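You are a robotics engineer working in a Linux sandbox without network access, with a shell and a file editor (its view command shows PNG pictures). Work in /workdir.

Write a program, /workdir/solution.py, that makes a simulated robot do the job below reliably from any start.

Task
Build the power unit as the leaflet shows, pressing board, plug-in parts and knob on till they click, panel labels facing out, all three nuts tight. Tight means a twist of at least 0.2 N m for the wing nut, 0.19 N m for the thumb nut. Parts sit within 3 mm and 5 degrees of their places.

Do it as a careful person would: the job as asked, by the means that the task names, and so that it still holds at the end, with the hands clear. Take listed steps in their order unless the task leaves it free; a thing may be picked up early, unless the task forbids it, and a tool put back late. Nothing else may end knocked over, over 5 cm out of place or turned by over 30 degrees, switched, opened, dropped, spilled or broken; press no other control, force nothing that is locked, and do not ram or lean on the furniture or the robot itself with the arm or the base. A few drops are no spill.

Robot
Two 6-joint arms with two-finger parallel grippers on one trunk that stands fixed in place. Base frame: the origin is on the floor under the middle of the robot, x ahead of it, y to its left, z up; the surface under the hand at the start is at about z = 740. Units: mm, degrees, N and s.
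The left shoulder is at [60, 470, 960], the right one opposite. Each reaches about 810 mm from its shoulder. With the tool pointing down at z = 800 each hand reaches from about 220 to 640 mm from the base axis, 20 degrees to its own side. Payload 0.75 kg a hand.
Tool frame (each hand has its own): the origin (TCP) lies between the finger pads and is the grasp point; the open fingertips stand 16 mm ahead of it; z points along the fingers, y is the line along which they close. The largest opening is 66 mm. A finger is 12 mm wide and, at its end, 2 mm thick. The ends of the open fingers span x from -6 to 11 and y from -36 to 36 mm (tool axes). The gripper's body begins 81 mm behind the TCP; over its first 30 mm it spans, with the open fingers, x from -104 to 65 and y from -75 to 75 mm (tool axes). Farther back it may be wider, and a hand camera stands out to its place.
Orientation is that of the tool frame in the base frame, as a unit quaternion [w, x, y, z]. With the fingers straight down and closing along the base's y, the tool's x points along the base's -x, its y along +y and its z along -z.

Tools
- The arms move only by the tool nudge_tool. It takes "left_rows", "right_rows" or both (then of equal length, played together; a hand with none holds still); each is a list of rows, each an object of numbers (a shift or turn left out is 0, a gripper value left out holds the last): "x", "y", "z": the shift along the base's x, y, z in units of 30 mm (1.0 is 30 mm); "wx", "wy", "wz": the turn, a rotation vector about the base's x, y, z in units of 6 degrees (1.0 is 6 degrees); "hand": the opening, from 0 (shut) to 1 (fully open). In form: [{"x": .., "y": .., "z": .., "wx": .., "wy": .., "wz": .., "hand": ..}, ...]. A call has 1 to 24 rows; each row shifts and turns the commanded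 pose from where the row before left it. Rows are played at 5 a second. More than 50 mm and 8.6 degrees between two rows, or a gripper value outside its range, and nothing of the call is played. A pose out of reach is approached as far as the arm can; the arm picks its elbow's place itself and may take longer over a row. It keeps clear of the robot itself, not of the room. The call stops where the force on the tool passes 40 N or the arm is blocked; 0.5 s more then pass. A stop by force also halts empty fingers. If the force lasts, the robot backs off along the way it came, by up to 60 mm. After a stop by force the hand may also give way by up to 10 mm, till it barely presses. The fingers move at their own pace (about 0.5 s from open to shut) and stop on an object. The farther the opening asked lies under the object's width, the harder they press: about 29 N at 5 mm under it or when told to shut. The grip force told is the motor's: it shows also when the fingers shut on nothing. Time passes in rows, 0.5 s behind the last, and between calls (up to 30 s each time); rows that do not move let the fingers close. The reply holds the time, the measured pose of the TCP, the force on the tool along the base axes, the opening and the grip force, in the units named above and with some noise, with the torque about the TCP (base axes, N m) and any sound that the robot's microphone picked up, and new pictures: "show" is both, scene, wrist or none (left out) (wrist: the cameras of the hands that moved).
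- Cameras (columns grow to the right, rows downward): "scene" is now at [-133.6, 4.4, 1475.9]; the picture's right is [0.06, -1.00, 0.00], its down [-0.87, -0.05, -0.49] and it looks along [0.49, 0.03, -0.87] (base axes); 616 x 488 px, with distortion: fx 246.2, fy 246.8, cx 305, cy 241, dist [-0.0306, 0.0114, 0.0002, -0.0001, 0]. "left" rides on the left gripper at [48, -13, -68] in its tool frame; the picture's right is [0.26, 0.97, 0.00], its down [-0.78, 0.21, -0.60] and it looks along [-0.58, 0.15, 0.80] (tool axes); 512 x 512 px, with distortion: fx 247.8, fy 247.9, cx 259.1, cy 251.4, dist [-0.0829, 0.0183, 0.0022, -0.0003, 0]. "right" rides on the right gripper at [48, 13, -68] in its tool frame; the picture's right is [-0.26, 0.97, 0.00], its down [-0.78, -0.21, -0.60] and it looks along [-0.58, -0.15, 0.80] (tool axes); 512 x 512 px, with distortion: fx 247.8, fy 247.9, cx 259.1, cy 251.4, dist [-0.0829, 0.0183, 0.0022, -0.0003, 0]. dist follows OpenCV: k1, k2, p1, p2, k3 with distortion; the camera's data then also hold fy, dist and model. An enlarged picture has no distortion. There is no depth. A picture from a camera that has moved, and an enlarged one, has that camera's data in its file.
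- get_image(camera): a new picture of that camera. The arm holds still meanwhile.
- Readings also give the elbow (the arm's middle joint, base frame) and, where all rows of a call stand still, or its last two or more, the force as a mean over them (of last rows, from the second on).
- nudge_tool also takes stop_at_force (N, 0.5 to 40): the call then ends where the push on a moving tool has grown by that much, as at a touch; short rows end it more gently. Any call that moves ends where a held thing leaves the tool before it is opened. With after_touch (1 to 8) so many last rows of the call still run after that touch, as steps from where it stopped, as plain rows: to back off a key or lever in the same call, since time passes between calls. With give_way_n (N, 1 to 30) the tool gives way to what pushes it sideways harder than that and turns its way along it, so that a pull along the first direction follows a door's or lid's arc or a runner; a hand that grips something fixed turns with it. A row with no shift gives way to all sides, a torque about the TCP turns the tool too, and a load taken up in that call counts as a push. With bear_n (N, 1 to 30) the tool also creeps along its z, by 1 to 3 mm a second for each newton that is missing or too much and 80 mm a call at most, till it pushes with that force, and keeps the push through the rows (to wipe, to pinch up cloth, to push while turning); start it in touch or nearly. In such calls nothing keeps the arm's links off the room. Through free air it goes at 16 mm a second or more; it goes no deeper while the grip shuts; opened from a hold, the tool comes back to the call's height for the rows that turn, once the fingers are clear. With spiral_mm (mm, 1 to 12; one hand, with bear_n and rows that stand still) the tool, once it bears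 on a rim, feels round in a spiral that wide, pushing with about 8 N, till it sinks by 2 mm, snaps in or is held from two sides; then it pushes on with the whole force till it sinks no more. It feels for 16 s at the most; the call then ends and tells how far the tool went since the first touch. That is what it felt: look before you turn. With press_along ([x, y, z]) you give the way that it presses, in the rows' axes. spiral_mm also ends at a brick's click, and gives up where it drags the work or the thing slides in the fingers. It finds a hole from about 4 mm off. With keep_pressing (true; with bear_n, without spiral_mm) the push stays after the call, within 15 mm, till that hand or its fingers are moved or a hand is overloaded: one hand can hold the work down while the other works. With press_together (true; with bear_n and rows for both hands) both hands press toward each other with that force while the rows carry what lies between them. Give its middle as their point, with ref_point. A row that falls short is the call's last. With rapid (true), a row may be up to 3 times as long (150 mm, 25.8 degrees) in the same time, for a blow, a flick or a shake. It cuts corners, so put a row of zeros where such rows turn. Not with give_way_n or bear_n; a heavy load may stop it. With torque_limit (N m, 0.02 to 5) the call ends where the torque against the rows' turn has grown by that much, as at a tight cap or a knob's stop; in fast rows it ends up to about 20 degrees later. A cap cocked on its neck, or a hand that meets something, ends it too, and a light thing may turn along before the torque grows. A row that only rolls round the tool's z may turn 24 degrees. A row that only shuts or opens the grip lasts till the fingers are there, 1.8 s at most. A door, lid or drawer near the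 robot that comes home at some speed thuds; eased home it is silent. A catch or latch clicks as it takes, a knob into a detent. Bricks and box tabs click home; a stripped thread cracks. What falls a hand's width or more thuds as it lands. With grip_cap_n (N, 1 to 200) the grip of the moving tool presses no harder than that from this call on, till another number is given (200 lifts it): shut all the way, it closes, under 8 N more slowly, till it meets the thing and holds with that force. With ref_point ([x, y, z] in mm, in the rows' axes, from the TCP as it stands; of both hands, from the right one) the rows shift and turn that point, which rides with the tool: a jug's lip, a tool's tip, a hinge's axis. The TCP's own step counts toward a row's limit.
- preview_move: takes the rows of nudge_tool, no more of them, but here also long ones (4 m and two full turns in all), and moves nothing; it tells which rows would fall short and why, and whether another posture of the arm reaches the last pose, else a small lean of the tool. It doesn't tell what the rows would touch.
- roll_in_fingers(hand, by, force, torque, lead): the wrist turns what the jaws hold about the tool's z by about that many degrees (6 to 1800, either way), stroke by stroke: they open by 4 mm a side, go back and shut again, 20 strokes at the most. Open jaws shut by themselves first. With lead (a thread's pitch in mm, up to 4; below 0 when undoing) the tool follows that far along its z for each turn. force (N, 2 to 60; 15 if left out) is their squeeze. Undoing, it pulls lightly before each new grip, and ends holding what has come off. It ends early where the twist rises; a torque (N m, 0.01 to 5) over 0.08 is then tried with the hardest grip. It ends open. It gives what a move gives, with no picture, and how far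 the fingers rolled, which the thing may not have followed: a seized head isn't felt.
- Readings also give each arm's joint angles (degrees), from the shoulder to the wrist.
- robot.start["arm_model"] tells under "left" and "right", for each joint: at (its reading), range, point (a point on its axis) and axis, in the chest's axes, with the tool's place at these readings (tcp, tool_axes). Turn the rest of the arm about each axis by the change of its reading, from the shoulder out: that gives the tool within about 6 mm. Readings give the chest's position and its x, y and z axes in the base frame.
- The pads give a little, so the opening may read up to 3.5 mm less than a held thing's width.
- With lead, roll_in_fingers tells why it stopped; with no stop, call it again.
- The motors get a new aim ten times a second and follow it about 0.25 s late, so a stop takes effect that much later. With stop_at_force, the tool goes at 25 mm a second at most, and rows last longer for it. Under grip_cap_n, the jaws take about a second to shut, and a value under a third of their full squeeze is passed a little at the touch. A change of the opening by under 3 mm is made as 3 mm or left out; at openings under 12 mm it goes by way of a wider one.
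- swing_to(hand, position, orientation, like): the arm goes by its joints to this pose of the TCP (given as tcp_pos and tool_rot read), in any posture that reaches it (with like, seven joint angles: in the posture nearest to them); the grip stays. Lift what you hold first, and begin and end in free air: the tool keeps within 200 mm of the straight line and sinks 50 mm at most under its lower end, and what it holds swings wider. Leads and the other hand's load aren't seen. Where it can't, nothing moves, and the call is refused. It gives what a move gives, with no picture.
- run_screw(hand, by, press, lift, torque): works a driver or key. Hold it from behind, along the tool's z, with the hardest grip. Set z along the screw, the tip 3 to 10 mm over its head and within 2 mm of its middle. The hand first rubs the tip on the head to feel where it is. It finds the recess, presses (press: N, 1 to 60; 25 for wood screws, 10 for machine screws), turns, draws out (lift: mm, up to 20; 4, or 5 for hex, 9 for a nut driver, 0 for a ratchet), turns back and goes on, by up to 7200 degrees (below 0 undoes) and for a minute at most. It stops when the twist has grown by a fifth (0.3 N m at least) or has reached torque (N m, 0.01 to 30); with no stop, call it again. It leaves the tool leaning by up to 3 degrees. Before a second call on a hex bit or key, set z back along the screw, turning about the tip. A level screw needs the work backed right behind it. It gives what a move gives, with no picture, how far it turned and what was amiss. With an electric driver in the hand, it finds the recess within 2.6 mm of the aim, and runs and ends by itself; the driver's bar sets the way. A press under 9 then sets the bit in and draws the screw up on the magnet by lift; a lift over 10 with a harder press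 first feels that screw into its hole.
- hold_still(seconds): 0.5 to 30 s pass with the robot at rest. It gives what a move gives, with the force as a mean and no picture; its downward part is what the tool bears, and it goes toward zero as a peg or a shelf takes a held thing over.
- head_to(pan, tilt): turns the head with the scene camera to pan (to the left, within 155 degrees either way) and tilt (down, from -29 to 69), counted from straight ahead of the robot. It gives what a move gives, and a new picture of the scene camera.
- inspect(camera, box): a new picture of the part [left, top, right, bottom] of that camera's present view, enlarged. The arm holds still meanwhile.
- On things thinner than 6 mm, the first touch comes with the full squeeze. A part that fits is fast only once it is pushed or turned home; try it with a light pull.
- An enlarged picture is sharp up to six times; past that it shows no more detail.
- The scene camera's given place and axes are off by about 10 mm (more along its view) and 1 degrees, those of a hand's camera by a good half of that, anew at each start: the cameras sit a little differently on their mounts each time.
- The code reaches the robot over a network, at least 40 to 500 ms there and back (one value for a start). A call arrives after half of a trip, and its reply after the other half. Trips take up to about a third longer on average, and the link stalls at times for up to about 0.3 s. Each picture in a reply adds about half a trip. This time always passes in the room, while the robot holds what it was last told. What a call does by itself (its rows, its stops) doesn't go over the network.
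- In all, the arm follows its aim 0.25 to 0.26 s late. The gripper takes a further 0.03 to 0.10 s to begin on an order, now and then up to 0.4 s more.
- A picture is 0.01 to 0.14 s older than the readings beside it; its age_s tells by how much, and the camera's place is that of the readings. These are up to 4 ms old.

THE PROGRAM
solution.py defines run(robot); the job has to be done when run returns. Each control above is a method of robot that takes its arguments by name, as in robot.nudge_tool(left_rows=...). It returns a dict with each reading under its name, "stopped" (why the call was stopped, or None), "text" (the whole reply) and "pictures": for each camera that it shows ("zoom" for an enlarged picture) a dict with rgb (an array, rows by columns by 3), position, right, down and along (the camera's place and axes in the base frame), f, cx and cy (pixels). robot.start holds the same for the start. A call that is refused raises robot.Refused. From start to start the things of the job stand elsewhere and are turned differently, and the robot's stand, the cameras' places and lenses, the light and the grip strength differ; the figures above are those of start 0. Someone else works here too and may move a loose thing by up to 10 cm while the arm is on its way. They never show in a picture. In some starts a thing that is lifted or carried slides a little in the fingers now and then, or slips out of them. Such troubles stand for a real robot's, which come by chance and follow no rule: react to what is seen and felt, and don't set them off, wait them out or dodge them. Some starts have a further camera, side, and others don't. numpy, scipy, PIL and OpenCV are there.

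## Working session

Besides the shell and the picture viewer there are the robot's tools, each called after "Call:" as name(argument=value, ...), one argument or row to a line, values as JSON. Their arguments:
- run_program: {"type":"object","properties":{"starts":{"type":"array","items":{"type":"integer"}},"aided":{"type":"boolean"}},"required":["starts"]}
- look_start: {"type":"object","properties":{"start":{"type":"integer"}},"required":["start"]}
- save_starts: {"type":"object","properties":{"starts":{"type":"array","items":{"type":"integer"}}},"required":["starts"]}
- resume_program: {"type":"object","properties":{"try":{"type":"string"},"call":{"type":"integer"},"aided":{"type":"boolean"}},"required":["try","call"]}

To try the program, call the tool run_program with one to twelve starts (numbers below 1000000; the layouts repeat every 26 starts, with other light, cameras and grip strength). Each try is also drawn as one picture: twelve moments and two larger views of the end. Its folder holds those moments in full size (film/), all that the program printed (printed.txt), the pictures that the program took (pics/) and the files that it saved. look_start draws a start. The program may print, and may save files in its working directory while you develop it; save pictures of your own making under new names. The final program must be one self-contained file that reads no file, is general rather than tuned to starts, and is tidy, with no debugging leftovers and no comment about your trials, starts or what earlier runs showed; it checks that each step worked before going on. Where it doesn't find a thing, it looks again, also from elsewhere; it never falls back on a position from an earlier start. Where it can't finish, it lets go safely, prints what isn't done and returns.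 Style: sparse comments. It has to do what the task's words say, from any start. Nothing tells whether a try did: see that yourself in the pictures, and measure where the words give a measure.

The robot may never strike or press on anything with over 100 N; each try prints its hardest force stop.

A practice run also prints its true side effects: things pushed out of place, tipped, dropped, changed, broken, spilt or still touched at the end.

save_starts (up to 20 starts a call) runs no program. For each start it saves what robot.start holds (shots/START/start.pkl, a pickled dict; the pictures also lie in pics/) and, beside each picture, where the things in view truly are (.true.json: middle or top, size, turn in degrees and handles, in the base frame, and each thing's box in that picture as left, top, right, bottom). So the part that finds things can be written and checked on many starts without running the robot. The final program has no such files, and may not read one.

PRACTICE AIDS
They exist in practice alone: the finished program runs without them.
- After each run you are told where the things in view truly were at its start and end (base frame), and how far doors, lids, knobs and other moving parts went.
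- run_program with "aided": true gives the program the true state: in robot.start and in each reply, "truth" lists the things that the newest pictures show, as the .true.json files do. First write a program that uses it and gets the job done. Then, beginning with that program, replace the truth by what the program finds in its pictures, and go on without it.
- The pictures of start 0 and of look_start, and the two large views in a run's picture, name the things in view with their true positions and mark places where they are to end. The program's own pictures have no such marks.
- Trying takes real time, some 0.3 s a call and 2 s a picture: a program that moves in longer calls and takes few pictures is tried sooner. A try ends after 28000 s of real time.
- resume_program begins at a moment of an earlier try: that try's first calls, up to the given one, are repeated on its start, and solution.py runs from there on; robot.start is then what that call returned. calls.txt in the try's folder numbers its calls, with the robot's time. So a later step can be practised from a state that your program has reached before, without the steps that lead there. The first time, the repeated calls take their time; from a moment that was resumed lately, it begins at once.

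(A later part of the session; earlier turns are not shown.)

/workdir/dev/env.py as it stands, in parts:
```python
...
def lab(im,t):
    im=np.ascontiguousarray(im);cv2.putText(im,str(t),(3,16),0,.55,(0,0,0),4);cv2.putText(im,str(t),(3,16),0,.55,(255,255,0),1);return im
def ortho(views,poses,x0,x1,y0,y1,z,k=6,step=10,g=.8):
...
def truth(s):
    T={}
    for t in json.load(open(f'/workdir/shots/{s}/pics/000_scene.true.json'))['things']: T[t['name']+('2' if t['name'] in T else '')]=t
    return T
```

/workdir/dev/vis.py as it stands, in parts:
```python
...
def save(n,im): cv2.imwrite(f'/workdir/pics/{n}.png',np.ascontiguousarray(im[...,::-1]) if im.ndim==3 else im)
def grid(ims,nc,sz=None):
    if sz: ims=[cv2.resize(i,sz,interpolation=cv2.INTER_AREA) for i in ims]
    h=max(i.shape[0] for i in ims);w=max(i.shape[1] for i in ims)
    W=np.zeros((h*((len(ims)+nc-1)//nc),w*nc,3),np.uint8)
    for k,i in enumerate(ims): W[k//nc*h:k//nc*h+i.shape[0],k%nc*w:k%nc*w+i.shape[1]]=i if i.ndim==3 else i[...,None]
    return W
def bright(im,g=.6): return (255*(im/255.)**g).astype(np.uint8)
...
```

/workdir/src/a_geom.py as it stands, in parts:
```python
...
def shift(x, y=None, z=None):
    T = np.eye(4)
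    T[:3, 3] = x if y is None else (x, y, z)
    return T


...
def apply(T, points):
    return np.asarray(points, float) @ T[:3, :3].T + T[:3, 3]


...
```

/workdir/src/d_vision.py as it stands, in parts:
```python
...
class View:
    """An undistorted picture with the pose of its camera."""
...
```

```bash
cd /workdir && cat src/d_vision.py dev/env.py dev/vis.py dev/kin0.py solution.py
```

```text
# ---------------------------------------------------------------- fitting shapes to pictures

class View:
    """An undistorted picture with the pose of its camera."""

    def __init__(self, picture, pose=None):
        self.rgb, self.f = np.ascontiguousarray(picture["rgb"], np.uint8), float(picture["f"])
        self.c = np.array([picture["cx"], picture["cy"]], float)
        if picture.get("dist") is not None:
            K = np.array([[self.f, 0, self.c[0]], [0, self.f, self.c[1]], [0, 0, 1]])
            self.rgb = cv2.undistort(self.rgb, K, np.array(picture["dist"], float))
        self.read = shift(picture["position"])
        axes = np.array([picture["right"], picture["down"], picture["along"]]).T
        self.read[:3, :3] = Rotation.from_matrix(axes).as_matrix()
        self.pose = self.read if pose is None else pose
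        self.size = np.array(self.rgb.shape[1::-1])
        self.blurred = {}

    def features(self, sigma):
        if sigma not in self.blurred:
            self.blurred[sigma] = cv2.GaussianBlur(cv2.transform(GAMMA[self.rgb], OPPONENT), (0, 0), sigma)
        return self.blurred[sigma]

    def project(self, points):
        p = apply(inv(self.pose), points)
        return p[..., :2] / np.maximum(p[..., 2:], 1.0) * self.f + self.c

    def rays(self, pixels):
        xy = (np.asarray(pixels, float) - self.c) / self.f
        return unit(np.concatenate([xy, np.ones_like(xy[..., :1])], -1)) @ self.pose[:3, :3].T

    def on_plane(self, pixels, z):
        rays, eye = self.rays(pixels), self.pose[:3, 3]
        return eye + rays * (z - eye[2]) / np.minimum(rays[..., 2:], -1e-3)

    def inside(self, pixels, margin=4):
        return ((pixels > margin) & (pixels < self.size - 1 - margin)).all(-1)

    def scale(self, point):
        """Pixels per mm at that point."""
        return self.f / max(apply(inv(self.pose), point)[2], 20.0)

    def sample(self, pixels, sigma):
        p = pixels.astype(np.float32)
        return cv2.remap(self.features(sigma), p[..., 0], p[..., 1], cv2.INTER_LINEAR,
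                         borderMode=cv2.BORDER_REPLICATE)


class Outline:
    """Points on the edges of a posed shape that a view should show, with the step in colour at each."""

    def __init__(self, view, shape, T, others=(), count=900):
        self.view, self.points = view, np.zeros((0, 3))
        eye = view.pose[:3, 3]
        front = (shape.planes[:, :3] @ apply(inv(T), eye) + shape.planes[:, 3] > 0)[shape.faces].sum(1)
        edge = np.flatnonzero((front == 1) | (front == 2) & ~shape.smooth)
        a, b = shape.a[edge], shape.b[edge]
        ends = np.r_[0, np.cumsum(norm(b - a, axis=1))]
        along = np.interp((np.arange(6000) + 0.5) * ends[-1] / 6000, ends, np.arange(len(ends)))
        e = along.astype(int)
        points, tangents = a[e] + (b - a)[e] * (along - e)[:, None], unit(b - a)[e]
        pixels = view.project(apply(T, points))
        run = view.project(apply(T, points + 0.1 * tangents)) - pixels
        length = np.cumsum(norm(run, axis=1) * ends[-1] / 600 * view.inside(pixels))
        i = np.flatnonzero(np.diff(length // max(length[-1] / count, 2.5), prepend=0) > 0)
        n, pixels, run = len(i), pixels[i], unit(run[i])
        across = np.c_[-run[:, 1], run[:, 0]]
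        rays = view.rays(np.vstack([pixels - 1.2 * across, pixels + 1.2 * across, pixels]))
        depth, colour, normal, who = cast([(shape, T), *others], eye, rays)
        reach = norm(apply(T, points[i]) - eye, axis=1)
        depth, colour, who = depth.reshape(3, n), colour.reshape(3, n), who.reshape(3, n)
        covered = (depth[2] < reach - 0.7) | ((who[:2] > 0) & (depth[:2] < reach - 3)).any(0)
        crease = ((normal[:n] * normal[n:2 * n]).sum(1) < 0.8) | (who[0] != who[1])
        step = LOOKS[colour[1]] - LOOKS[colour[0]]
        keep = ~covered & (crease | (colour[0] != colour[1]))
        signed = (norm(step, axis=1) > 0.13) & ((colour[:2] != COLOUR["metal"]).all(0) | (norm(step, axis=1) > 0.3))
        self.points, self.tangents = points[i][keep], tangents[i][keep]
        self.step, self.signed = unit(step[keep]).astype(np.float32), signed[keep]
        self.weight = np.where(self.signed, 1.0, np.where(colour[0] != colour[1], 0.7, 0.3)[keep])
        self.edge, self.along = edge[e[i]][keep], (along - e)[i][keep]

    def __len__(self):
        return len(self.points)

    def place(self, T):
        """Pixels, normals in the picture and the pixels' motion along them per motion of the pose."""
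        view, world = self.view, apply(T, self.points)
        pixels = view.project(world)
        run = unit(view.project(world + 0.1 * self.tangents @ T[:3, :3].T) - pixels)
        across = np.c_[-run[:, 1], run[:, 0]]
        z = np.maximum((world - view.pose[:3, 3]) @ view.pose[:3, 2], 1.0)[:, None]
        pull = np.c_[across * view.f, -(across * (pixels - view.c)).sum(1)] / z @ view.pose[:3, :3].T
        return pixels, across, np.c_[pull, np.cross(world - T[:3, 3], pull)]

    def response(self, pixels, across, reach, pitch):
        """How much like the expected edge the picture is, 0 to 1, at steps along each normal."""
        steps = np.arange(-reach - 1, reach + 2) * pitch
        line = self.view.sample(pixels[:, None] + steps[None, :, None] * across[:, None], max(0.9, 0.6 * pitch))
        change = line[:, 2:] - line[:, :-2]
        size = np.sqrt(np.einsum("ijk,ijk->ij", change, change))
        toward = np.maximum(np.einsum("ijk,ik->ij", change, self.step), 0)
        size = np.where(self.signed[:, None], toward * toward / (size + 1e-6), size)
        return size / (size + np.where(self.signed, 0.06, 0.04)[:, None].astype(np.float32))

    def match(self, T, reach, pitch, spread):
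        """Offset of the likeliest edge at each point, its strength, and the motion matrix."""
        pixels, across, J = self.place(T)
        r = self.response(pixels, across, reach + 1, pitch)
        left, mid, right = r[:, :-2], r[:, 1:-1], r[:, 2:]
        steps = np.arange(-reach, reach + 1) * pitch
        rank = np.where((mid >= left) & (mid > right), mid ** 2 * np.exp(-0.5 * (steps / spread) ** 2), 0)
        i, k = np.arange(len(r)), rank.argmax(1)
        left, mid, right = left[i, k], mid[i, k], right[i, k]
        fine = np.clip(0.5 * (left - right) / (left - 2 * mid + right - 1e-9), -0.5, 0.5)
        strength = np.clip((mid - 0.15) / 0.35, 0, 1) * (rank[i, k] > 0) * self.view.inside(pixels, 2)
        return steps[k] + fine * pitch, strength, J

    def slide(self, T, reach):
        """The shift in the picture, within reach pixels, at which the outline matches best."""
        pitch = 1 if reach < 10 else 2 if reach < 36 else 3 if reach < 66 else 5
        n = int(reach / pitch) + 1
        f = self.view.features(max(0.9, 0.6 * pitch))[::pitch, ::pitch]
        g = np.concatenate([cv2.Sobel(f, -1, 1, 0), cv2.Sobel(f, -1, 0, 1)], 2) / 4
        g /= np.sqrt(np.einsum("ijk,ijk->ij", g, g))[..., None] + 0.08
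        g = np.pad(g, ((n, n + 1), (n, n + 1), (0, 0)))
        pixels, across, _ = self.place(T)
        across, total = across.astype(np.float32), np.zeros((2 * n + 1, 2 * n + 1), np.float32)
        chosen = np.flatnonzero(self.view.inside(pixels, 0))
        chosen = chosen[::len(chosen) // 250 + 1]
        for i, (u, v) in zip(chosen, np.rint(pixels[chosen] / pitch).astype(int)):
            patch = g[v:v + 2 * n + 1, u:u + 2 * n + 1]
            if self.signed[i]:
                total += np.maximum(patch @ np.outer(across[i], self.step[i]).ravel(), 0) ** 2
            else:
                total += self.weight[i] * (patch[..., 0] * across[i, 0] + patch[..., 3] * across[i, 1]) ** 2
        far = (np.arange(-n, n + 1) / n) ** 2
        total *= 1 - 0.08 * (far[:, None] + far[None])
        v, u = np.unravel_index(total.argmax(), total.shape)
        return (np.array([u, v]) - n) * pitch, total[v, u] / (self.weight[chosen].sum() + 1e-6)


class Fit:
    """A pose found in pictures, with the share of the outline that was seen and its information matrix."""

    def __init__(self, pose, score=0.0, info=None, count=0):
        self.pose, self.score, self.count = pose, score, count
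        self.info = np.zeros((6, 6)) if info is None else info


def spread(xy, z, tilt, yaw):
    """Information matrix of a pose known to these mm and degrees."""
    return np.diag(1 / np.array([xy, xy, z, tilt * DEG, tilt * DEG, yaw * DEG]) ** 2)


def fit(views, shape, T, prior, others=(), search=0.0, catch=3.0, count=700, start=None):
    """Pose of the shape near T. The outline is slid up to `search` mm, then drawn to edges within `catch` mm."""
    views = views if isinstance(views, list) else [views]
    expected, T = T, T if start is None else start

    def outlines():
        found = [Outline(v, shape, T, [*others, *getattr(v, "hand", ())], count) for v in views]
        return [o for o in found if len(o) >= 12]

    lines = outlines()
    if lines and search:
        view = lines[0].view
        middle = apply(T, lines[0].points.mean(0))
        slid = view.project(middle) + lines[0].slide(T, min(search * view.scale(middle), 150))[0]
        ray, eye = view.rays(slid), view.pose[:3, 3]
        pull = prior[:3, :3] @ ray
        T = shift(eye + ray * (pull @ (middle - eye)) / (pull @ ray) - middle) @ T
        lines = outlines()
    if not lines:
        return Fit(expected)
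    wide = max(catch * lines[0].view.scale(apply(T, lines[0].points.mean(0))), 3.0)
    drawn_at = T
    for width in [*np.geomspace(wide, 2.5, 3 + int(2 * np.log2(wide / 2.5))), 2.5, 2.5]:
        d = offset(drawn_at, T)
        if norm(d[:3]) + norm(d[3:]) * shape.radius > (4.0 if width > 2.5 else 1.0):
            lines, drawn_at = outlines(), T
            if not lines:
                return Fit(expected)
        pitch = 1 if width < 9 else 2 if width < 20 else 3
        matches = [o.match(T, int(width / pitch + 1), pitch, 0.7 * width) for o in lines]
        error, strength, J = (np.concatenate(x) for x in zip(*matches))
        weight = np.concatenate([o.weight for o in lines])
        trust = min(1.0, 120.0 * len(lines) / weight.sum()) / (0.25 * width) ** 2
        d, back = np.zeros(6), prior @ offset(T, expected)
        for soft in (0.8, 0.45, 0.3):
            w = trust * weight * strength / (1 + ((error - J @ d) / (soft * width)) ** 2) ** 2
            info = (J * w[:, None]).T @ J
            d = np.linalg.solve(info + prior, J.T @ (w * error) + back)
        T = moved(T, d)
    seen = strength / (1 + ((error - J @ d) / 1.5) ** 4)
    return Fit(T, float(weight @ seen / weight.sum()), info, len(weight))
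import glob,pickle,json,sys,time
for _f in sorted(glob.glob('/workdir/src/*.py')): exec(compile(open(_f).read(),_f,'exec'))
sys.path.insert(0,'/workdir/dev')
from vis import stitch,save,grid,bright
np.set_printoptions(precision=2,suppress=True,linewidth=200)
def draw(view,bodies,others=(),im=None,k=1,g=.7,col=None):
    if im is None: im=cv2.resize(bright(view.rgb,g),None,fx=k,fy=k,interpolation=cv2.INTER_CUBIC)
    for i,(s,T) in enumerate(bodies):
        if len(s.a)==0: continue
        o=Outline(view,s,T,[b for j,b in enumerate(bodies) if j!=i]+list(others),2500)
        if not len(o): continue
        for p,sg in zip(o.place(T)[0],o.signed):
            cv2.circle(im,tuple(int(x) for x in ((p+.5)*k-.5)*16),10,col or ((255,0,0) if sg else (255,0,255)),-1,cv2.LINE_AA,4)
    return im
def lab(im,t):
    im=np.ascontiguousarray(im);cv2.putText(im,str(t),(3,16),0,.55,(0,0,0),4);cv2.putText(im,str(t),(3,16),0,.55,(255,255,0),1);return im
def ortho(views,poses,x0,x1,y0,y1,z,k=6,step=10,g=.8):
    Y,X=np.mgrid[y1:y0:-1/k,x0:x1:1/k];ims=[]
    for v,T in zip(views,poses):
        uv=v.project(apply(T,np.stack([X,Y,X*0+z],-1))).astype(np.float32)
        im=cv2.remap(v.rgb,uv[...,0],uv[...,1],cv2.INTER_CUBIC).astype(np.float32);im[~v.inside(uv)]=np.nan;ims.append(im)
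    im=bright(np.nan_to_num(np.nanmedian(ims,0) if len(ims)>1 else ims[0]),g)
    for x in np.arange(np.ceil(x0/step)*step,x1,step):
        cv2.putText(im,'%g'%x,(int((x-x0)*k)-8,12),0,.4,(255,255,0),1)
        for y in np.arange(np.ceil(y0/step)*step,y1,step):
            cv2.drawMarker(im,(int(round((x-x0)*k)),int(round((y1-y)*k))),(255,0,0),0,5);cv2.putText(im,'%g'%y,(0,int((y1-y)*k)+4),0,.4,(255,255,0),1)
    return im
def tune(make,P,free,views,poses,priors=None,others=None,it=(4,3,2.5,2.5),sig=1.5):
    """fit shape parameters and one pose per view"""
    P=dict(P);poses=list(poses);p0=list(poses);P0=dict(P)
    for width in it:
        sh=make(P);alt=[make({**P,k:P[k]+.01}) for k in free];n=len(free);N=n+6*len(views)
        H=np.zeros((N,N));g=np.zeros(N);sc=[]
        H[:n,:n]=np.eye(n)/sig**2;g[:n]=[(P0[k]-P[k])/sig**2 for k in free]
        for i,(v,T) in enumerate(zip(views,poses)):
            o=Outline(v,sh,T,others[i] if others else getattr(v,'hand',()),2500);s=slice(n+6*i,n+6*i+6)
            pr=spread(30,30,10,10) if priors is None else priors
            H[s,s]+=pr;g[s]+=pr@offset(T,p0[i])
            if len(o)<10: continue
            e,st,J=o.match(T,int(width+1),1,.7*width);A=np.zeros((len(e),N));A[:,s]=J
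            for j,a in enumerate(alt):
                dp=((a.a-sh.a)[o.edge]*(1-o.along[:,None])+(a.b-sh.b)[o.edge]*o.along[:,None])/.01
                A[:,j]=((dp@T[:3,:3].T)*J[:,:3]).sum(1)
            w=o.weight*st/(1+(e/(.5*width))**2)**2*.3
            H+=(A*w[:,None]).T@A;g+=A.T@(w*e);sc.append(o.weight@(st/(1+(e/1.5)**4))/o.weight.sum())
        d=np.linalg.solve(H,g)
        for j,k in enumerate(free): P[k]+=d[j]
        poses=[moved(T,d[n+6*i:n+6*i+6]) for i,T in enumerate(poses)]
    sd=np.sqrt(np.diag(np.linalg.inv(H)))
    print('scores',np.array(sc));print(', '.join(f'{k}={P[k]:.2f}'+('?' if sd[j]>.3 else '') for j,k in enumerate(free)))
    return P,poses
def truth(s):
    T={}
    for t in json.load(open(f'/workdir/shots/{s}/pics/000_scene.true.json'))['things']: T[t['name']+('2' if t['name'] in T else '')]=t
    return T
import numpy as np,cv2,pickle
def stitch(pics,F=None):
    F=F or np.mean([p['f'] for p in pics])
    x0=min(-p['cx']/p['f'] for p in pics);x1=max((512-p['cx'])/p['f'] for p in pics)
    y0=min(-p['cy']/p['f'] for p in pics);y1=max((512-p['cy'])/p['f'] for p in pics)
    sz=(int((x1-x0)*F),int((y1-y0)*F));cx,cy=-x0*F,-y0*F
    W=np.zeros((sz[1],sz[0],3),np.uint8)
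    for p in pics:
        s=F/p['f'];M=np.array([[s,0,cx-s*p['cx']],[0,s,cy-s*p['cy']]])
        w=cv2.warpAffine(p['rgb'],M,sz);m=cv2.erode(cv2.warpAffine(np.ones(p['rgb'].shape[:2],np.uint8),M,sz,flags=0),np.ones((3,3)))
        W[m>0]=w[m>0]
    o=dict(pics[0]);o.update(rgb=W,f=F,cx=cx,cy=cy);return o
def save(n,im): cv2.imwrite(f'/workdir/pics/{n}.png',np.ascontiguousarray(im[...,::-1]) if im.ndim==3 else im)
def grid(ims,nc,sz=None):
    if sz: ims=[cv2.resize(i,sz,interpolation=cv2.INTER_AREA) for i in ims]
    h=max(i.shape[0] for i in ims);w=max(i.shape[1] for i in ims)
    W=np.zeros((h*((len(ims)+nc-1)//nc),w*nc,3),np.uint8)
    for k,i in enumerate(ims): W[k//nc*h:k//nc*h+i.shape[0],k%nc*w:k%nc*w+i.shape[1]]=i if i.ndim==3 else i[...,None]
    return W
def bright(im,g=.6): return (255*(im/255.)**g).astype(np.uint8)
def project(c,P):
    d=np.asarray(P,float)-c['position'];z=d@c['along'];x=d@c['right']/z;y=d@c['down']/z
    if 'dist' in c:
        k1,k2,p1,p2,_=c['dist'];r=x*x+y*y;g=1+k1*r+k2*r*r
        x,y=x*g+2*p1*x*y+p2*(r+2*x*x),y*g+p1*(r+2*y*y)+2*p2*x*y
    return np.stack([c['cx']+c['f']*x,c['cy']+c.get('fy',c['f'])*y],-1)
import numpy as np
from scipy.spatial.transform import Rotation as Ro
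def rv(v): return Ro.from_rotvec(v).as_matrix()
def quat(R):
    x,y,z,w=Ro.from_matrix(R).as_quat(); return [float(w),float(x),float(y),float(z)]
def rot(q): return Ro.from_quat([q[1],q[2],q[3],q[0]]).as_matrix()
def fk(m,q,chest=(0,0,960.)):
    R=np.eye(3);t=np.zeros(3)
    for i in (0,1,3,4,5,6):
        a=np.array(m['axis'][i]);a=a/np.linalg.norm(a);p=np.array(m['point'][i])
        Ri=rv(a*np.radians(q[i]-m['at'][i]))
        t=t+R@(p-Ri@p);R=R@Ri
    return R@np.array(m['tool_axes']).T, R@np.array(m['tcp'])+t+chest
SH={'left':np.array([60.,470,960]),'right':np.array([60.,-470,960])}
def rx(a): c,s=np.cos(a),np.sin(a); return np.array([[1,0,0],[0,c,-s],[0,s,c]])
def ry(a): c,s=np.cos(a),np.sin(a); return np.array([[c,0,s],[0,1,0],[-s,0,c]])
def rz(a): c,s=np.cos(a),np.sin(a); return np.array([[c,-s,0],[s,c,0],[0,0,1]])
LINK=[np.zeros(3),np.array([59.55,0,300]),np.array([0,0,200.]),np.array([0,0,100.]),np.array([0,0,104.75]),np.array([0,0,95.])]
def FK(h,q,jac=False):
    R=np.eye(3);p=SH[h].copy();A=[];P=[]
    for i,(f,k) in enumerate(((rz,2),(ry,1),(ry,1),(rz,2),(ry,1),(rz,2))):
        A.append(R[:,k]);P.append(p);R=R@f(q[i]);p=p+R@LINK[i]
    if jac: return R,p,np.array([np.r_[np.cross(a,p-o),a] for a,o in zip(A,P)]).T
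    return R,p
def IK(h,R,p):
    w=p-199.75*R[:,2]-SH[h]
    q0=np.arctan2(w[1],w[0]);r=np.hypot(w[0],w[1]);d=np.linalg.norm(w)
    a=np.hypot(59.55,300);b=300;o=np.arctan2(59.55,300)
    c=(d*d-a*a-b*b)/(2*a*b)
    if abs(c)>1: return None
    e=np.arccos(c);q1=np.arctan2(r,w[2])-np.arctan2(b*np.sin(e),a+b*np.cos(e))-o;q2=e+o
    M=(rz(q0)@ry(q1+q2)).T@R
    q4=np.arccos(M[2,2]);q3=np.arctan2(M[1,2],M[0,2]);q5=np.arctan2(M[2,1],-M[2,0])
    return np.array([q0,q1,q2,q3,q4,q5])
LO=np.radians([-175,-104,12,-175,-105,-175]);HI=np.radians([175,70,178,175,126,175])
def ok(q): return q is not None and (q>LO+.03).all() and (q<HI-.03).all() and q[4]>.15
class Arm:
    def __init__(s,robot,h):
        s.robot=robot;s.h=h;r=s.r=robot.start
        s.R=rot(r[h+'_tool_rot']);s.p=np.array(r[h+'_tcp_pos'])
        c=r['pictures'][h]
        s.Rc=s.R.T@np.array([c['right'],c['down'],c['along']]).T;s.pc=s.R.T@(c['position']-s.p)
    def swing(s,R,p):
        s.r=s.robot.swing_to(hand=s.h,position=list(map(float,p)),orientation=quat(R));s.R=R;s.p=np.array(p,float)
    def play(s,poses,**kw):
        for k in range(0,len(poses),24):
            rows=[]
            for R,p in poses[k:k+24]:
                d=(p-s.p)/30;w=np.degrees(Ro.from_matrix(R@s.R.T).as_rotvec())/6
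                rows.append(dict(zip(('x','y','z','wx','wy','wz'),map(float,np.r_[d,w]))));s.R,s.p=R,p
            s.r=s.robot.nudge_tool(**{s.h+'_rows':rows},**kw)
            if s.r['stopped']: print('STOP',s.r['stopped']);break
        return s.r
    def jmove(s,R,p):
        a=IK(s.h,s.R,s.p);b=IK(s.h,R,p)
        n=int(max(np.linalg.norm(p-s.p)/30,np.degrees(np.abs(b-a)).sum()/8,1))+1
        out=[]
        for i in range(1,n+1):
            Ri,pi=FK(s.h,a+(b-a)*i/n);out.append((Ri,pi))
        return s.play(out)
    def view(s,P,roll,dist,row=.0,tilt0=0):
        for tilt in np.radians(np.arange(tilt0,70,5)):
            az=np.arctan2(*(np.array(P)-SH[s.h])[1::-1])
            for _ in range(3):
                R=rz(az)@ry(np.pi-tilt)@rz(roll)
                d=np.array([0,row,1.]);d/=np.linalg.norm(d)
                p=np.array(P)-R@(s.pc+s.Rc@d*dist)
                az=np.arctan2(*(p-SH[s.h])[1::-1])
            if ok(IK(s.h,R,p)): return R,p
import sys; sys.path.insert(0,'/workdir/dev')
from kin0 import *
import pickle
def run(robot):
    T={}
    for t in robot.start['truth']: T[t['name']+('2' if t['name'] in T else '')]=np.array(t['centre'])
    L=Arm(robot,'left');Rr=Arm(robot,'right')
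    D=np.diag([-1.,1,-1])
    Rr.swing(D,[350,-350,1000]);L.swing(D,[400,300,1000])
    log=[];rng=np.random.default_rng(1)
    def shot(a,tag,boxes):
        r=robot.hold_still(seconds=.5)
        pics=[robot.get_image(camera=a.h)['pictures'][a.h]]+[robot.inspect(camera=a.h,box=b)['pictures']['zoom'] for b in boxes]
        log.append((tag,a.h,{k:v for k,v in r.items() if k not in('pictures','truth')},pics,(a.R,a.p)))
    c=T['unit chassis'].copy();c[2]=760;n=0
    for roll in np.r_[np.linspace(-160,160,20),np.linspace(160,-160,20)]:
        tgt=c if n%4 else T['unit lid'] if n%8 else T['main board'];n+=1
        for _ in range(30):
            v=L.view(tgt+rng.normal(0,15,3),np.radians(roll),rng.uniform(190,330),rng.uniform(-.6,-.3),rng.choice([0,0,0,-15,20,35]))
            if v is None: continue
            R=rv(rng.normal(0,.15,3)*(n%3==0))@v[0]
            if v[1][2]>870 and v[1][0]>270 and ok(IK('left',R,v[1])):
                L.jmove(R,v[1]);shot(L,'cal',[]);break
    L.jmove(D,np.array([380,100,950.]))
    R=rz(np.radians(65))@ry(np.radians(118))
    Rr.jmove(R,np.array([340,-130,1000.]))
    for a in (0,90,180,-90):
        Rl=rz(np.radians(-a-20))@D
        if not ok(IK('left',Rl,np.array([380,100,950.]))): continue
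        L.jmove(Rl,np.array([380,100,950.]));shot(Rr,'grip',[[150,130,370,350]])
    Rr.jmove(D,np.array([380,-300,950.]));L.jmove(rz(.5)@D,T['unit lid']+[0,0,130.])
    for w in (.1,.5,1):
        robot.nudge_tool(left_rows=[{'hand':w}],right_rows=[{'hand':w}])
        shot(L,'fing',[[130,130,390,390]]);shot(Rr,'fing',[[130,130,390,390]])
    pickle.dump(log,open('log.pkl','wb'))
```

```bash
cd /workdir && cat > dev/c1.py <<'E'
exec(open('/workdir/dev/env.py').read())
s=int(sys.argv[1])
log=pickle.load(open(f'runs/010_start{s}/log.pkl','rb'))
T=truth(s)
print({k:(v['centre'],v.get('turn'),v['size']) for k,v in T.items() if k in('unit chassis','unit lid','main board')})
print(T['unit chassis'])
print([e[0] for e in log])
print(log[0][2]);print({k:v for k,v in log[0][3][0].items() if k!='rgb'})
save('c1',grid([lab(e[3][0]['rgb'].copy(),i) for i,e in enumerate(log[:40:2])],5,(400,400)))
E
python dev/c1.py 18; ls runs/010_start18; cat runs/010_start18/calls.txt | head -20
```

```text
{'unit chassis': ([485.0, 267.0, 781.0], None, [264.0, 192.0, 83.0]), 'unit lid': ([332.0, 626.0, 753.0], None, [268.0, 164.0, 26.0]), 'main board': ([491.0, 15.0, 752.0], None, [150.0, 124.0, 24.0])}
{'name': 'unit chassis', 'centre': [485.0, 267.0, 781.0], 'size': [264.0, 192.0, 83.0], 'yaw': -83.0, 'tilt': 0, 'foot_top_z': [740.0, 823.0], 'box': [236, 159, 327, 224]}
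['cal', 'cal', 'cal', 'cal', 'cal', 'cal', 'cal', 'cal', 'cal', 'cal', 'cal', 'cal', 'cal', 'cal', 'cal', 'cal', 'cal', 'cal', 'cal', 'cal', 'cal', 'cal', 'cal', 'cal', 'cal', 'cal', 'cal', 'cal', 'cal', 'cal', 'cal', 'cal', 'cal', 'cal', 'cal', 'cal', 'cal', 'cal', 'cal', 'cal', 'grip', 'grip', 'grip', 'grip', 'fing', 'fing', 'fing', 'fing', 'fing', 'fing']
{'stopped': None, 'text': 'time: 10.7\nleft_tcp_pos: [398.5, 127.7, 962.6]\nleft_tool_rot: [0.066, 0.802, -0.518, 0.29]\nleft_ft_force: [0.8, -0.6, 4.2]\nleft_mean force: [1.08, -1.11, 3.87]\nleft_wrist_torque: [0.21, 0.09, -0.08]\nleft_width: 66.0\nleft_grasp_force: 0.0\nleft_joint angles: [45.2, 6.8, 0.0, 107.5, 0.4, 31.1, 159.1]\nleft_elbow: [127.0, 402.9, 1250.9]\nright_tcp_pos: [348.8, -349.2, 992.7]\nright_tool_rot: [-0.011, 0.001, 1.0, -0.006]\nright_ft_force: [7.1, 3.4, 1.7]\nright_mean force: [7.21, 3.49, 1.21]\nright_wrist_torque: [-0.05, 0.24, 0.03]\nright_width: 66.0\nright_grasp_force: 0.0\nright_joint angles: [22.8, -6.1, 0.0, 110.1, -0.1, 77.6, 22.8]\nright_elbow: [85.0, -459.9, 1265.1]\nchest position: [0.1, -0.0, 960.2]\nchest axes: [[1.0, 0.0, 0.0], [0.0, 1.0, 0.0], [0.0, 0.0, 1.0]]\nhead pan, tilt: [14.5, 56.7]', 'time': 10.7, 'left_tcp_pos': [398.5, 127.7, 962.6], 'left_tool_rot': [0.066, 0.802, -0.518, 0.29], 'left_ft_force': [0.8, -0.6, 4.2], 'left_mean force': [1.08, -1.11, 3.87], 'left_wrist_torque': [0.21, 0.09, -0.08], 'left_width': 66.0, 'left_grasp_force': 0.0, 'left_joint angles': [45.2, 6.8, 0.0, 107.5, 0.4, 31.1, 159.1], 'left_elbow': [127.0, 402.9, 1250.9], 'right_tcp_pos': [348.8, -349.2, 992.7], 'right_tool_rot': [-0.011, 0.001, 1.0, -0.006], 'right_ft_force': [7.1, 3.4, 1.7], 'right_mean force': [7.21, 3.49, 1.21], 'right_wrist_torque': [-0.05, 0.24, 0.03], 'right_width': 66.0, 'right_grasp_force':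 0.0, 'right_joint angles': [22.8, -6.1, 0.0, 110.1, -0.1, 77.6, 22.8], 'right_elbow': [85.0, -459.9, 1265.1], 'chest position': [0.1, -0.0, 960.2], 'chest axes': [[1.0, 0.0, 0.0], [0.0, 1.0, 0.0], [0.0, 0.0, 1.0]], 'head pan, tilt': [14.5, 56.7]}
{'position': array([ 396.2,  123.2, 1046.5]), 'right': array([-0.76, -0.64, -0.05]), 'down': array([-0.64,  0.76,  0.04]), 'along': array([ 0.01,  0.06, -1.  ]), 'f': 247.8, 'cx': 259.1, 'cy': 251.4, 'fy': 247.9, 'dist': array([-0.08,  0.02,  0.  , -0.  ,  0.  ]), 'model': 'radial', 'age_s': 0.051}
calls.txt
film
film.png
log.pkl
pics
printed.txt
solution.py
1 1.5 s swing_to
2 2.8 s swing_to
3 8.3 s nudge_tool
4 9.5 s nudge_tool
5 10.7 s hold_still
6 10.8 s get_image
7 15.2 s nudge_tool
8 16.3 s hold_still
9 16.4 s get_image
10 19.8 s nudge_tool
11 20.9 s hold_still
12 21.2 s get_image
13 25.2 s nudge_tool
14 26.3 s hold_still
15 26.4 s get_image
16 31.4 s nudge_tool
17 32.5 s hold_still
18 32.7 s get_image
19 37.3 s nudge_tool
20 38.5 s hold_still
```

View /workdir/pics/c1.png

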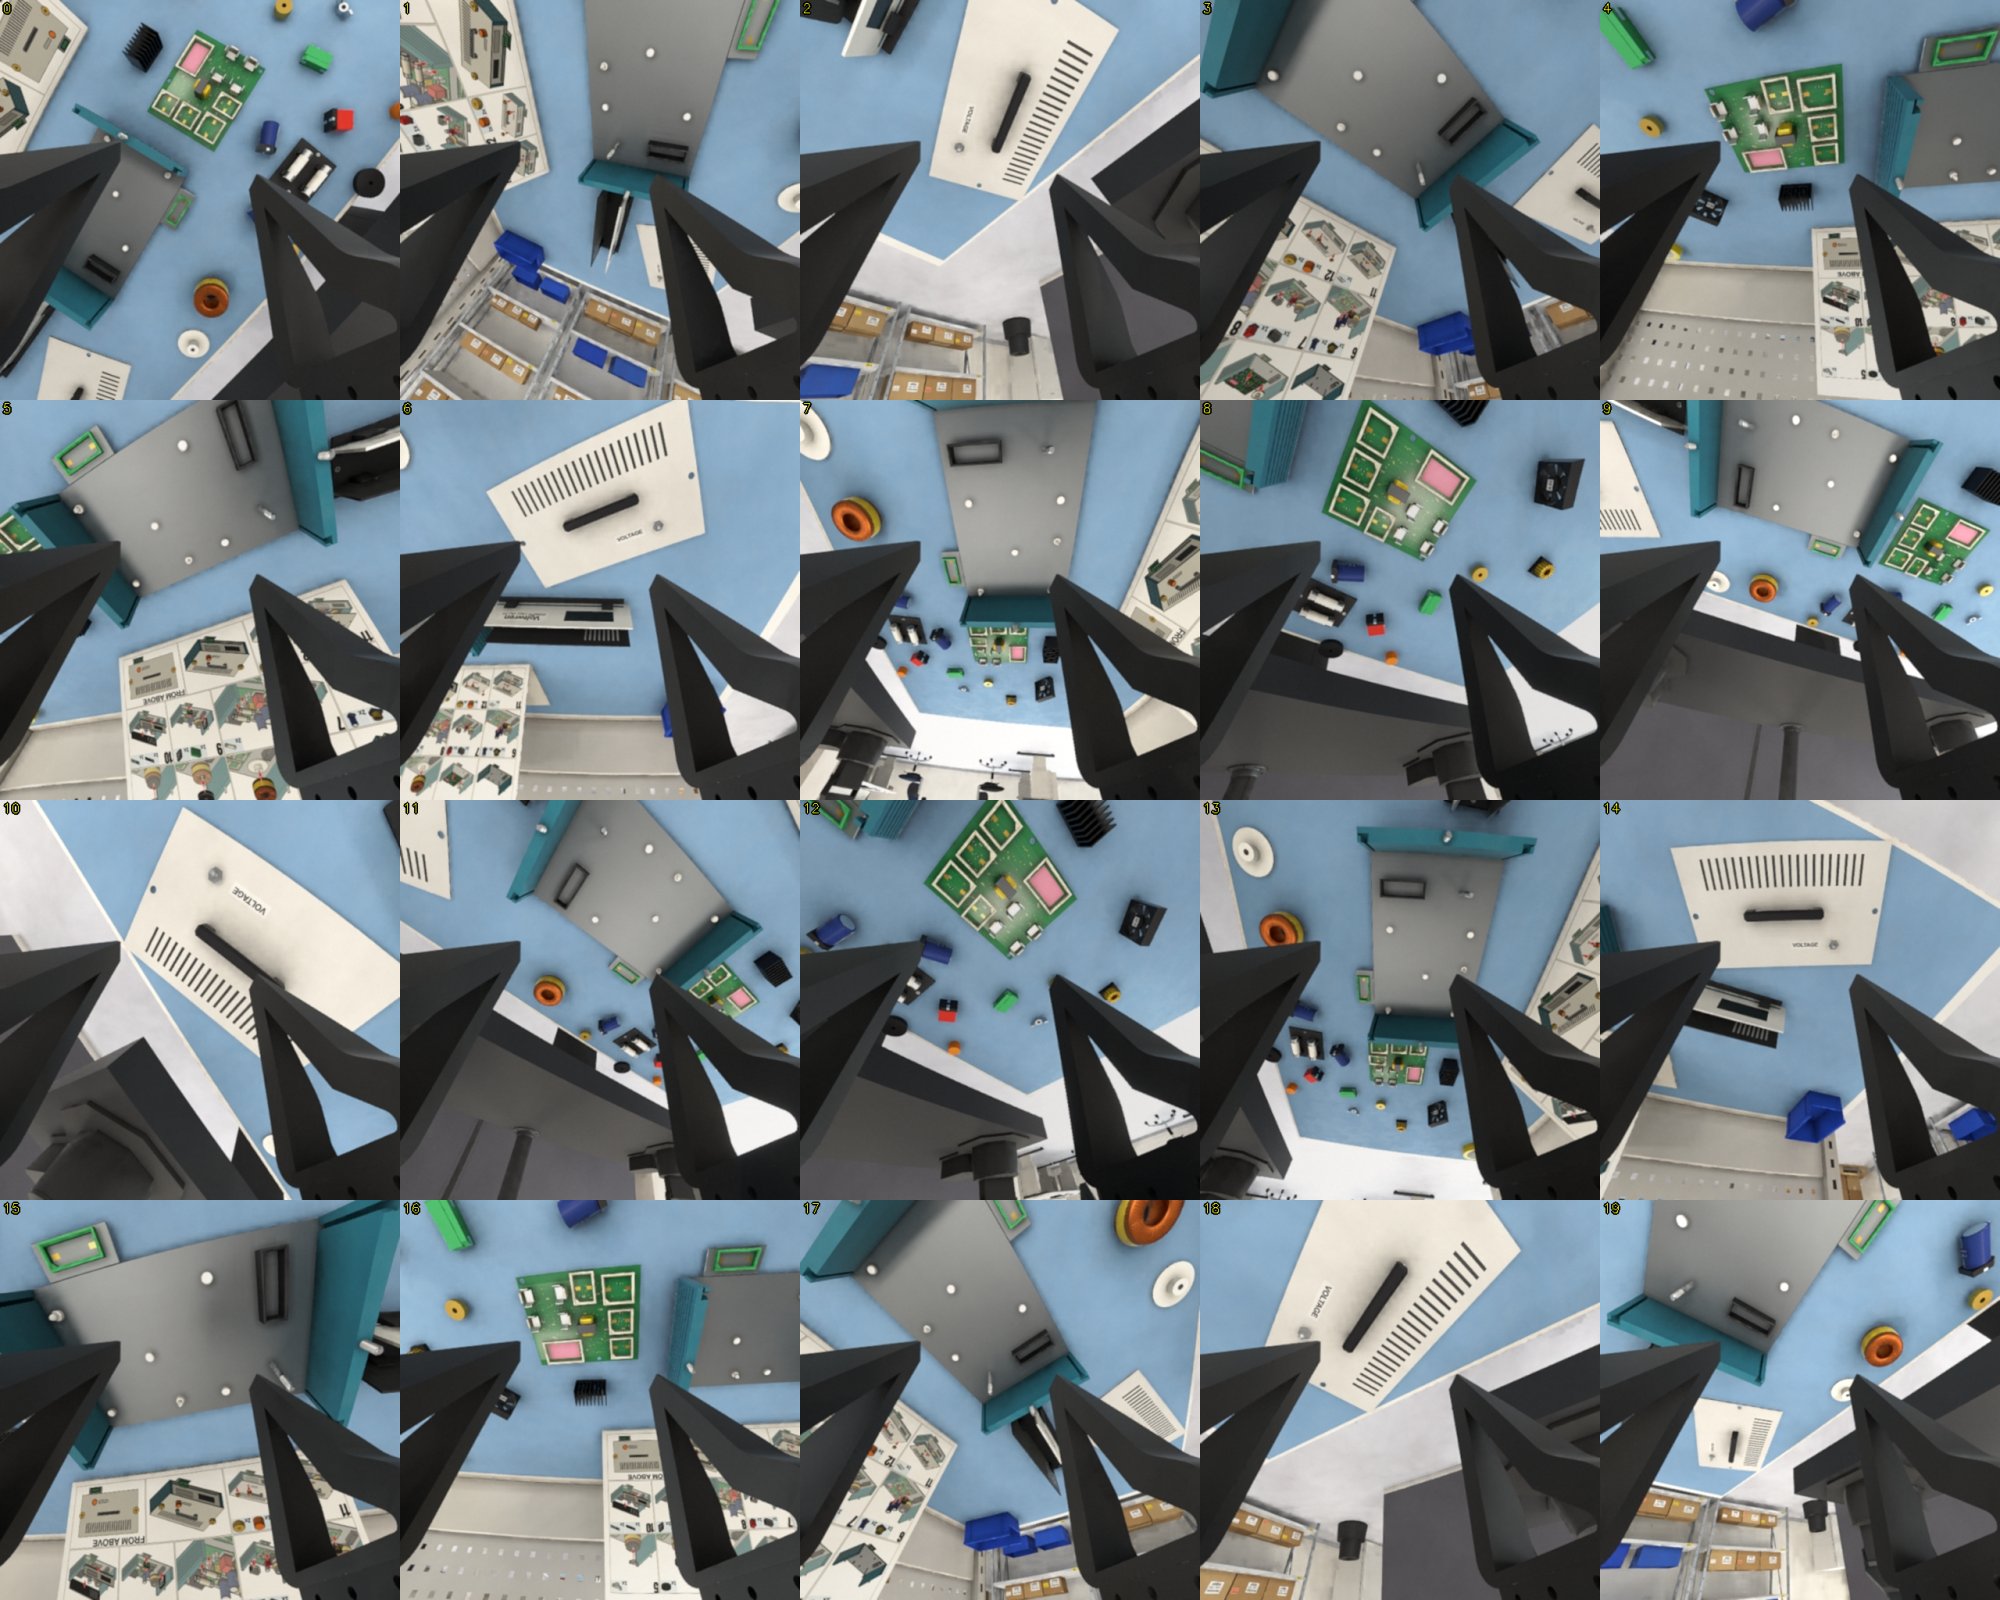

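```bash
cd /workdir && cat > dev/c2.py <<'E'
exec(open('/workdir/dev/env.py').read())
log=pickle.load(open(f'runs/010_start18/log.pkl','rb'))
g=[e for e in log if e[0]=='grip'];f=[e for e in log if e[0]=='fing' and e[1]=='left']
save('c1',grid([bright(e[3][0]['rgb'],.5) for e in g]+[bright(e[3][1]['rgb'],.5) for e in g]+[bright(f[0][3][0]['rgb'],.5)]+[bright(e[3][1]['rgb'],.5) for e in f],4,(450,450)))
E
python dev/c2.py
```

```text
(no output)
```

View /workdir/pics/c1.png

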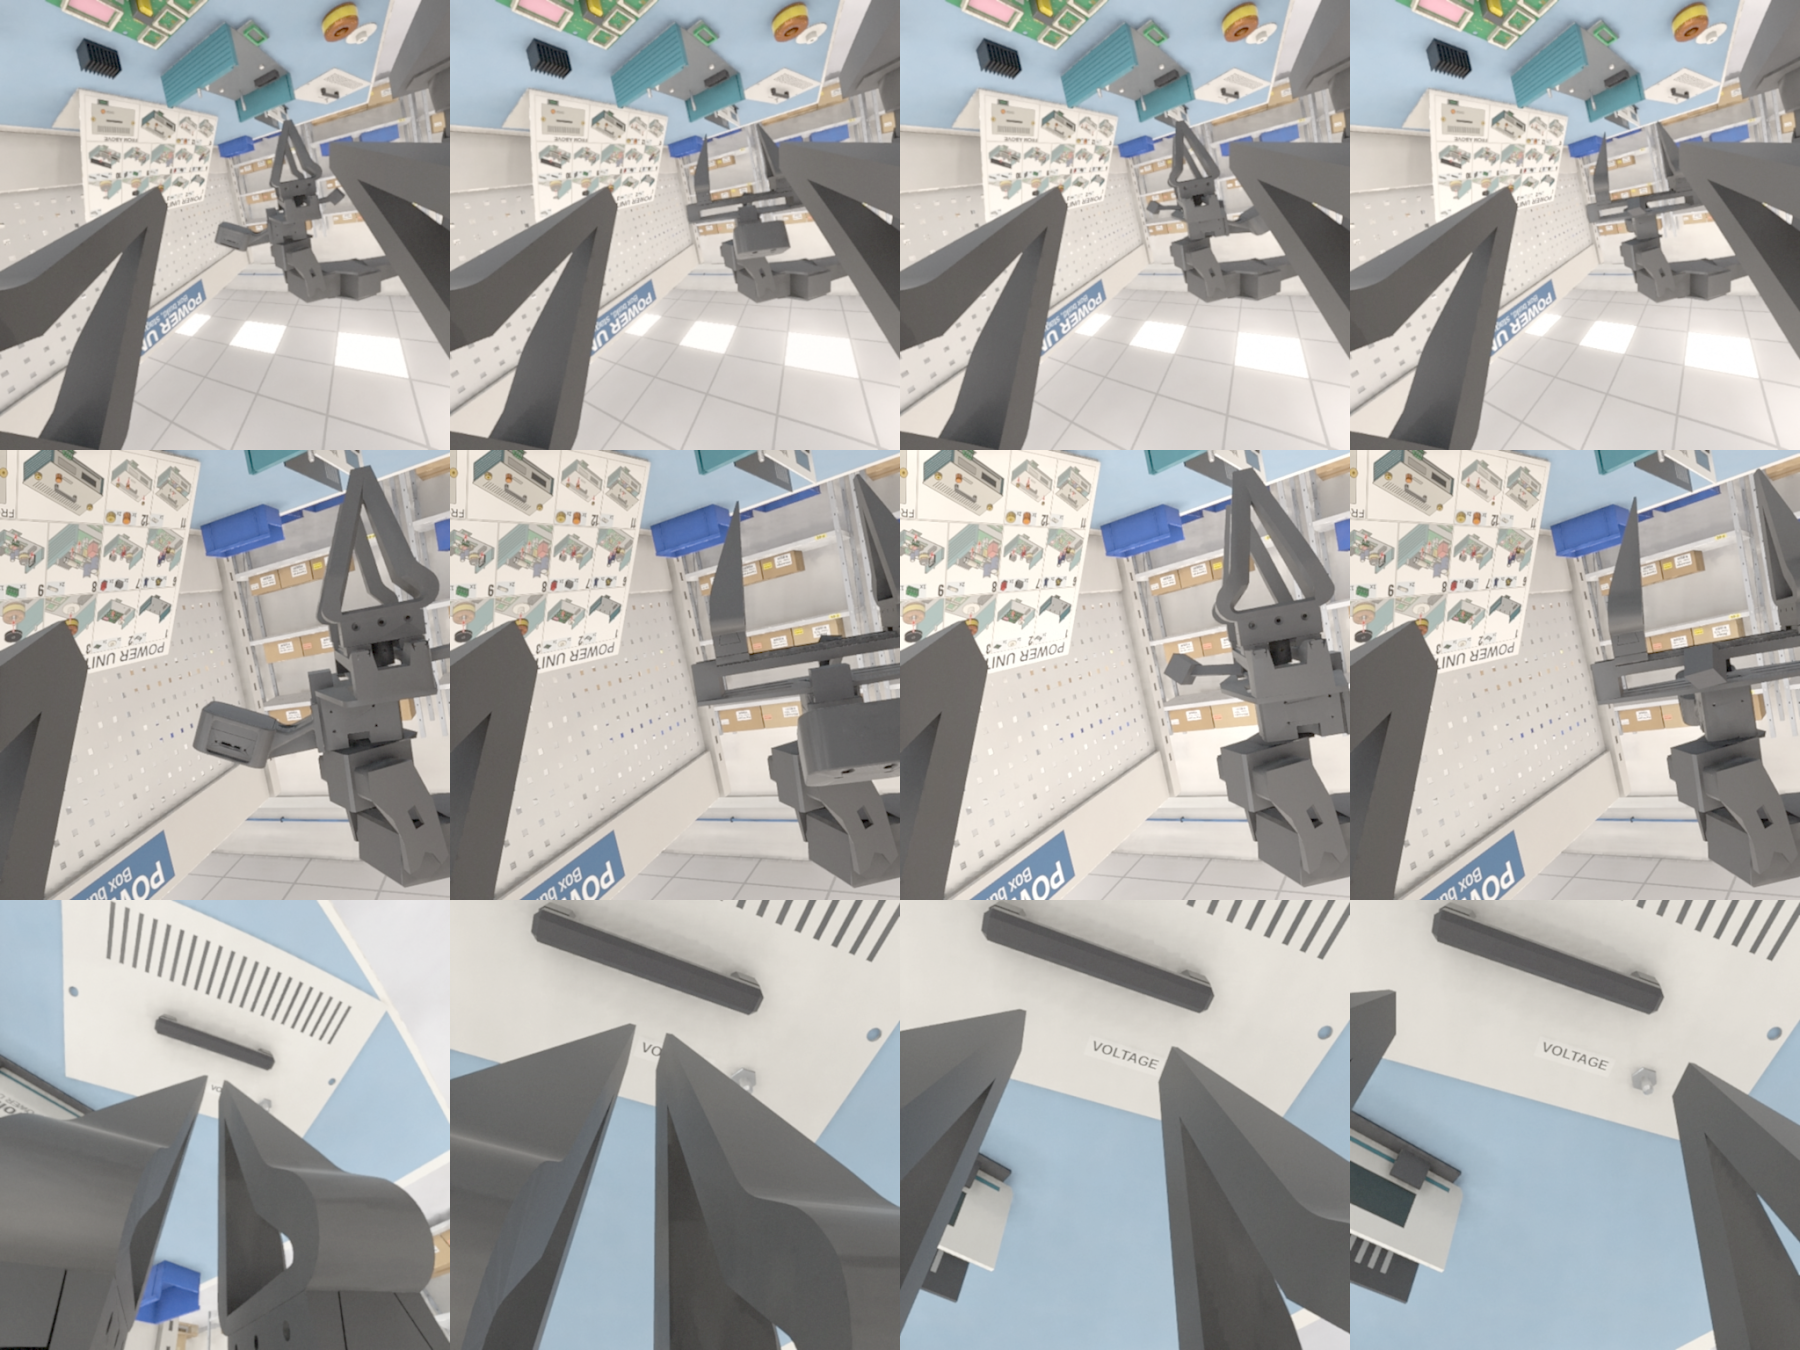

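```bash
cd /workdir && cat >> dev/env.py <<'E'
def readpose(r,h):
    q=r[h+'_tool_rot'];T=shift(r[h+'_tcp_pos']);T[:3,:3]=Rotation.from_quat([*q[1:],q[0]]).as_matrix();return T
E
cat > dev/c2.py <<'E'
exec(open('/workdir/dev/env.py').read())
log=pickle.load(open(f'runs/010_start18/log.pkl','rb'))
g=[e for e in log if e[0]=='grip']
ims=[]
for e in g:
    v=View(e[3][1]);T=readpose(e[2],'left');c=apply(inv(T),v.pose[:3,3]);print(c)
    if abs(c[1])>abs(c[0]): P=T@shift(0,np.sign(c[1])*38,0)@rx(90*DEG)
    else: P=T@rz(90*DEG)@rx(90*DEG)
    ims.append(ortho([v],[P],-110,110,-150,40,0,k=4,g=.5))
save('c1',grid(ims,2))
E
python dev/c2.py
```

```text
[ -22.01 -313.12  -47.49]
[-312.91   20.53  -49.05]
[ 20.39 312.55 -48.58]
[311.97 -23.42 -48.38]
```

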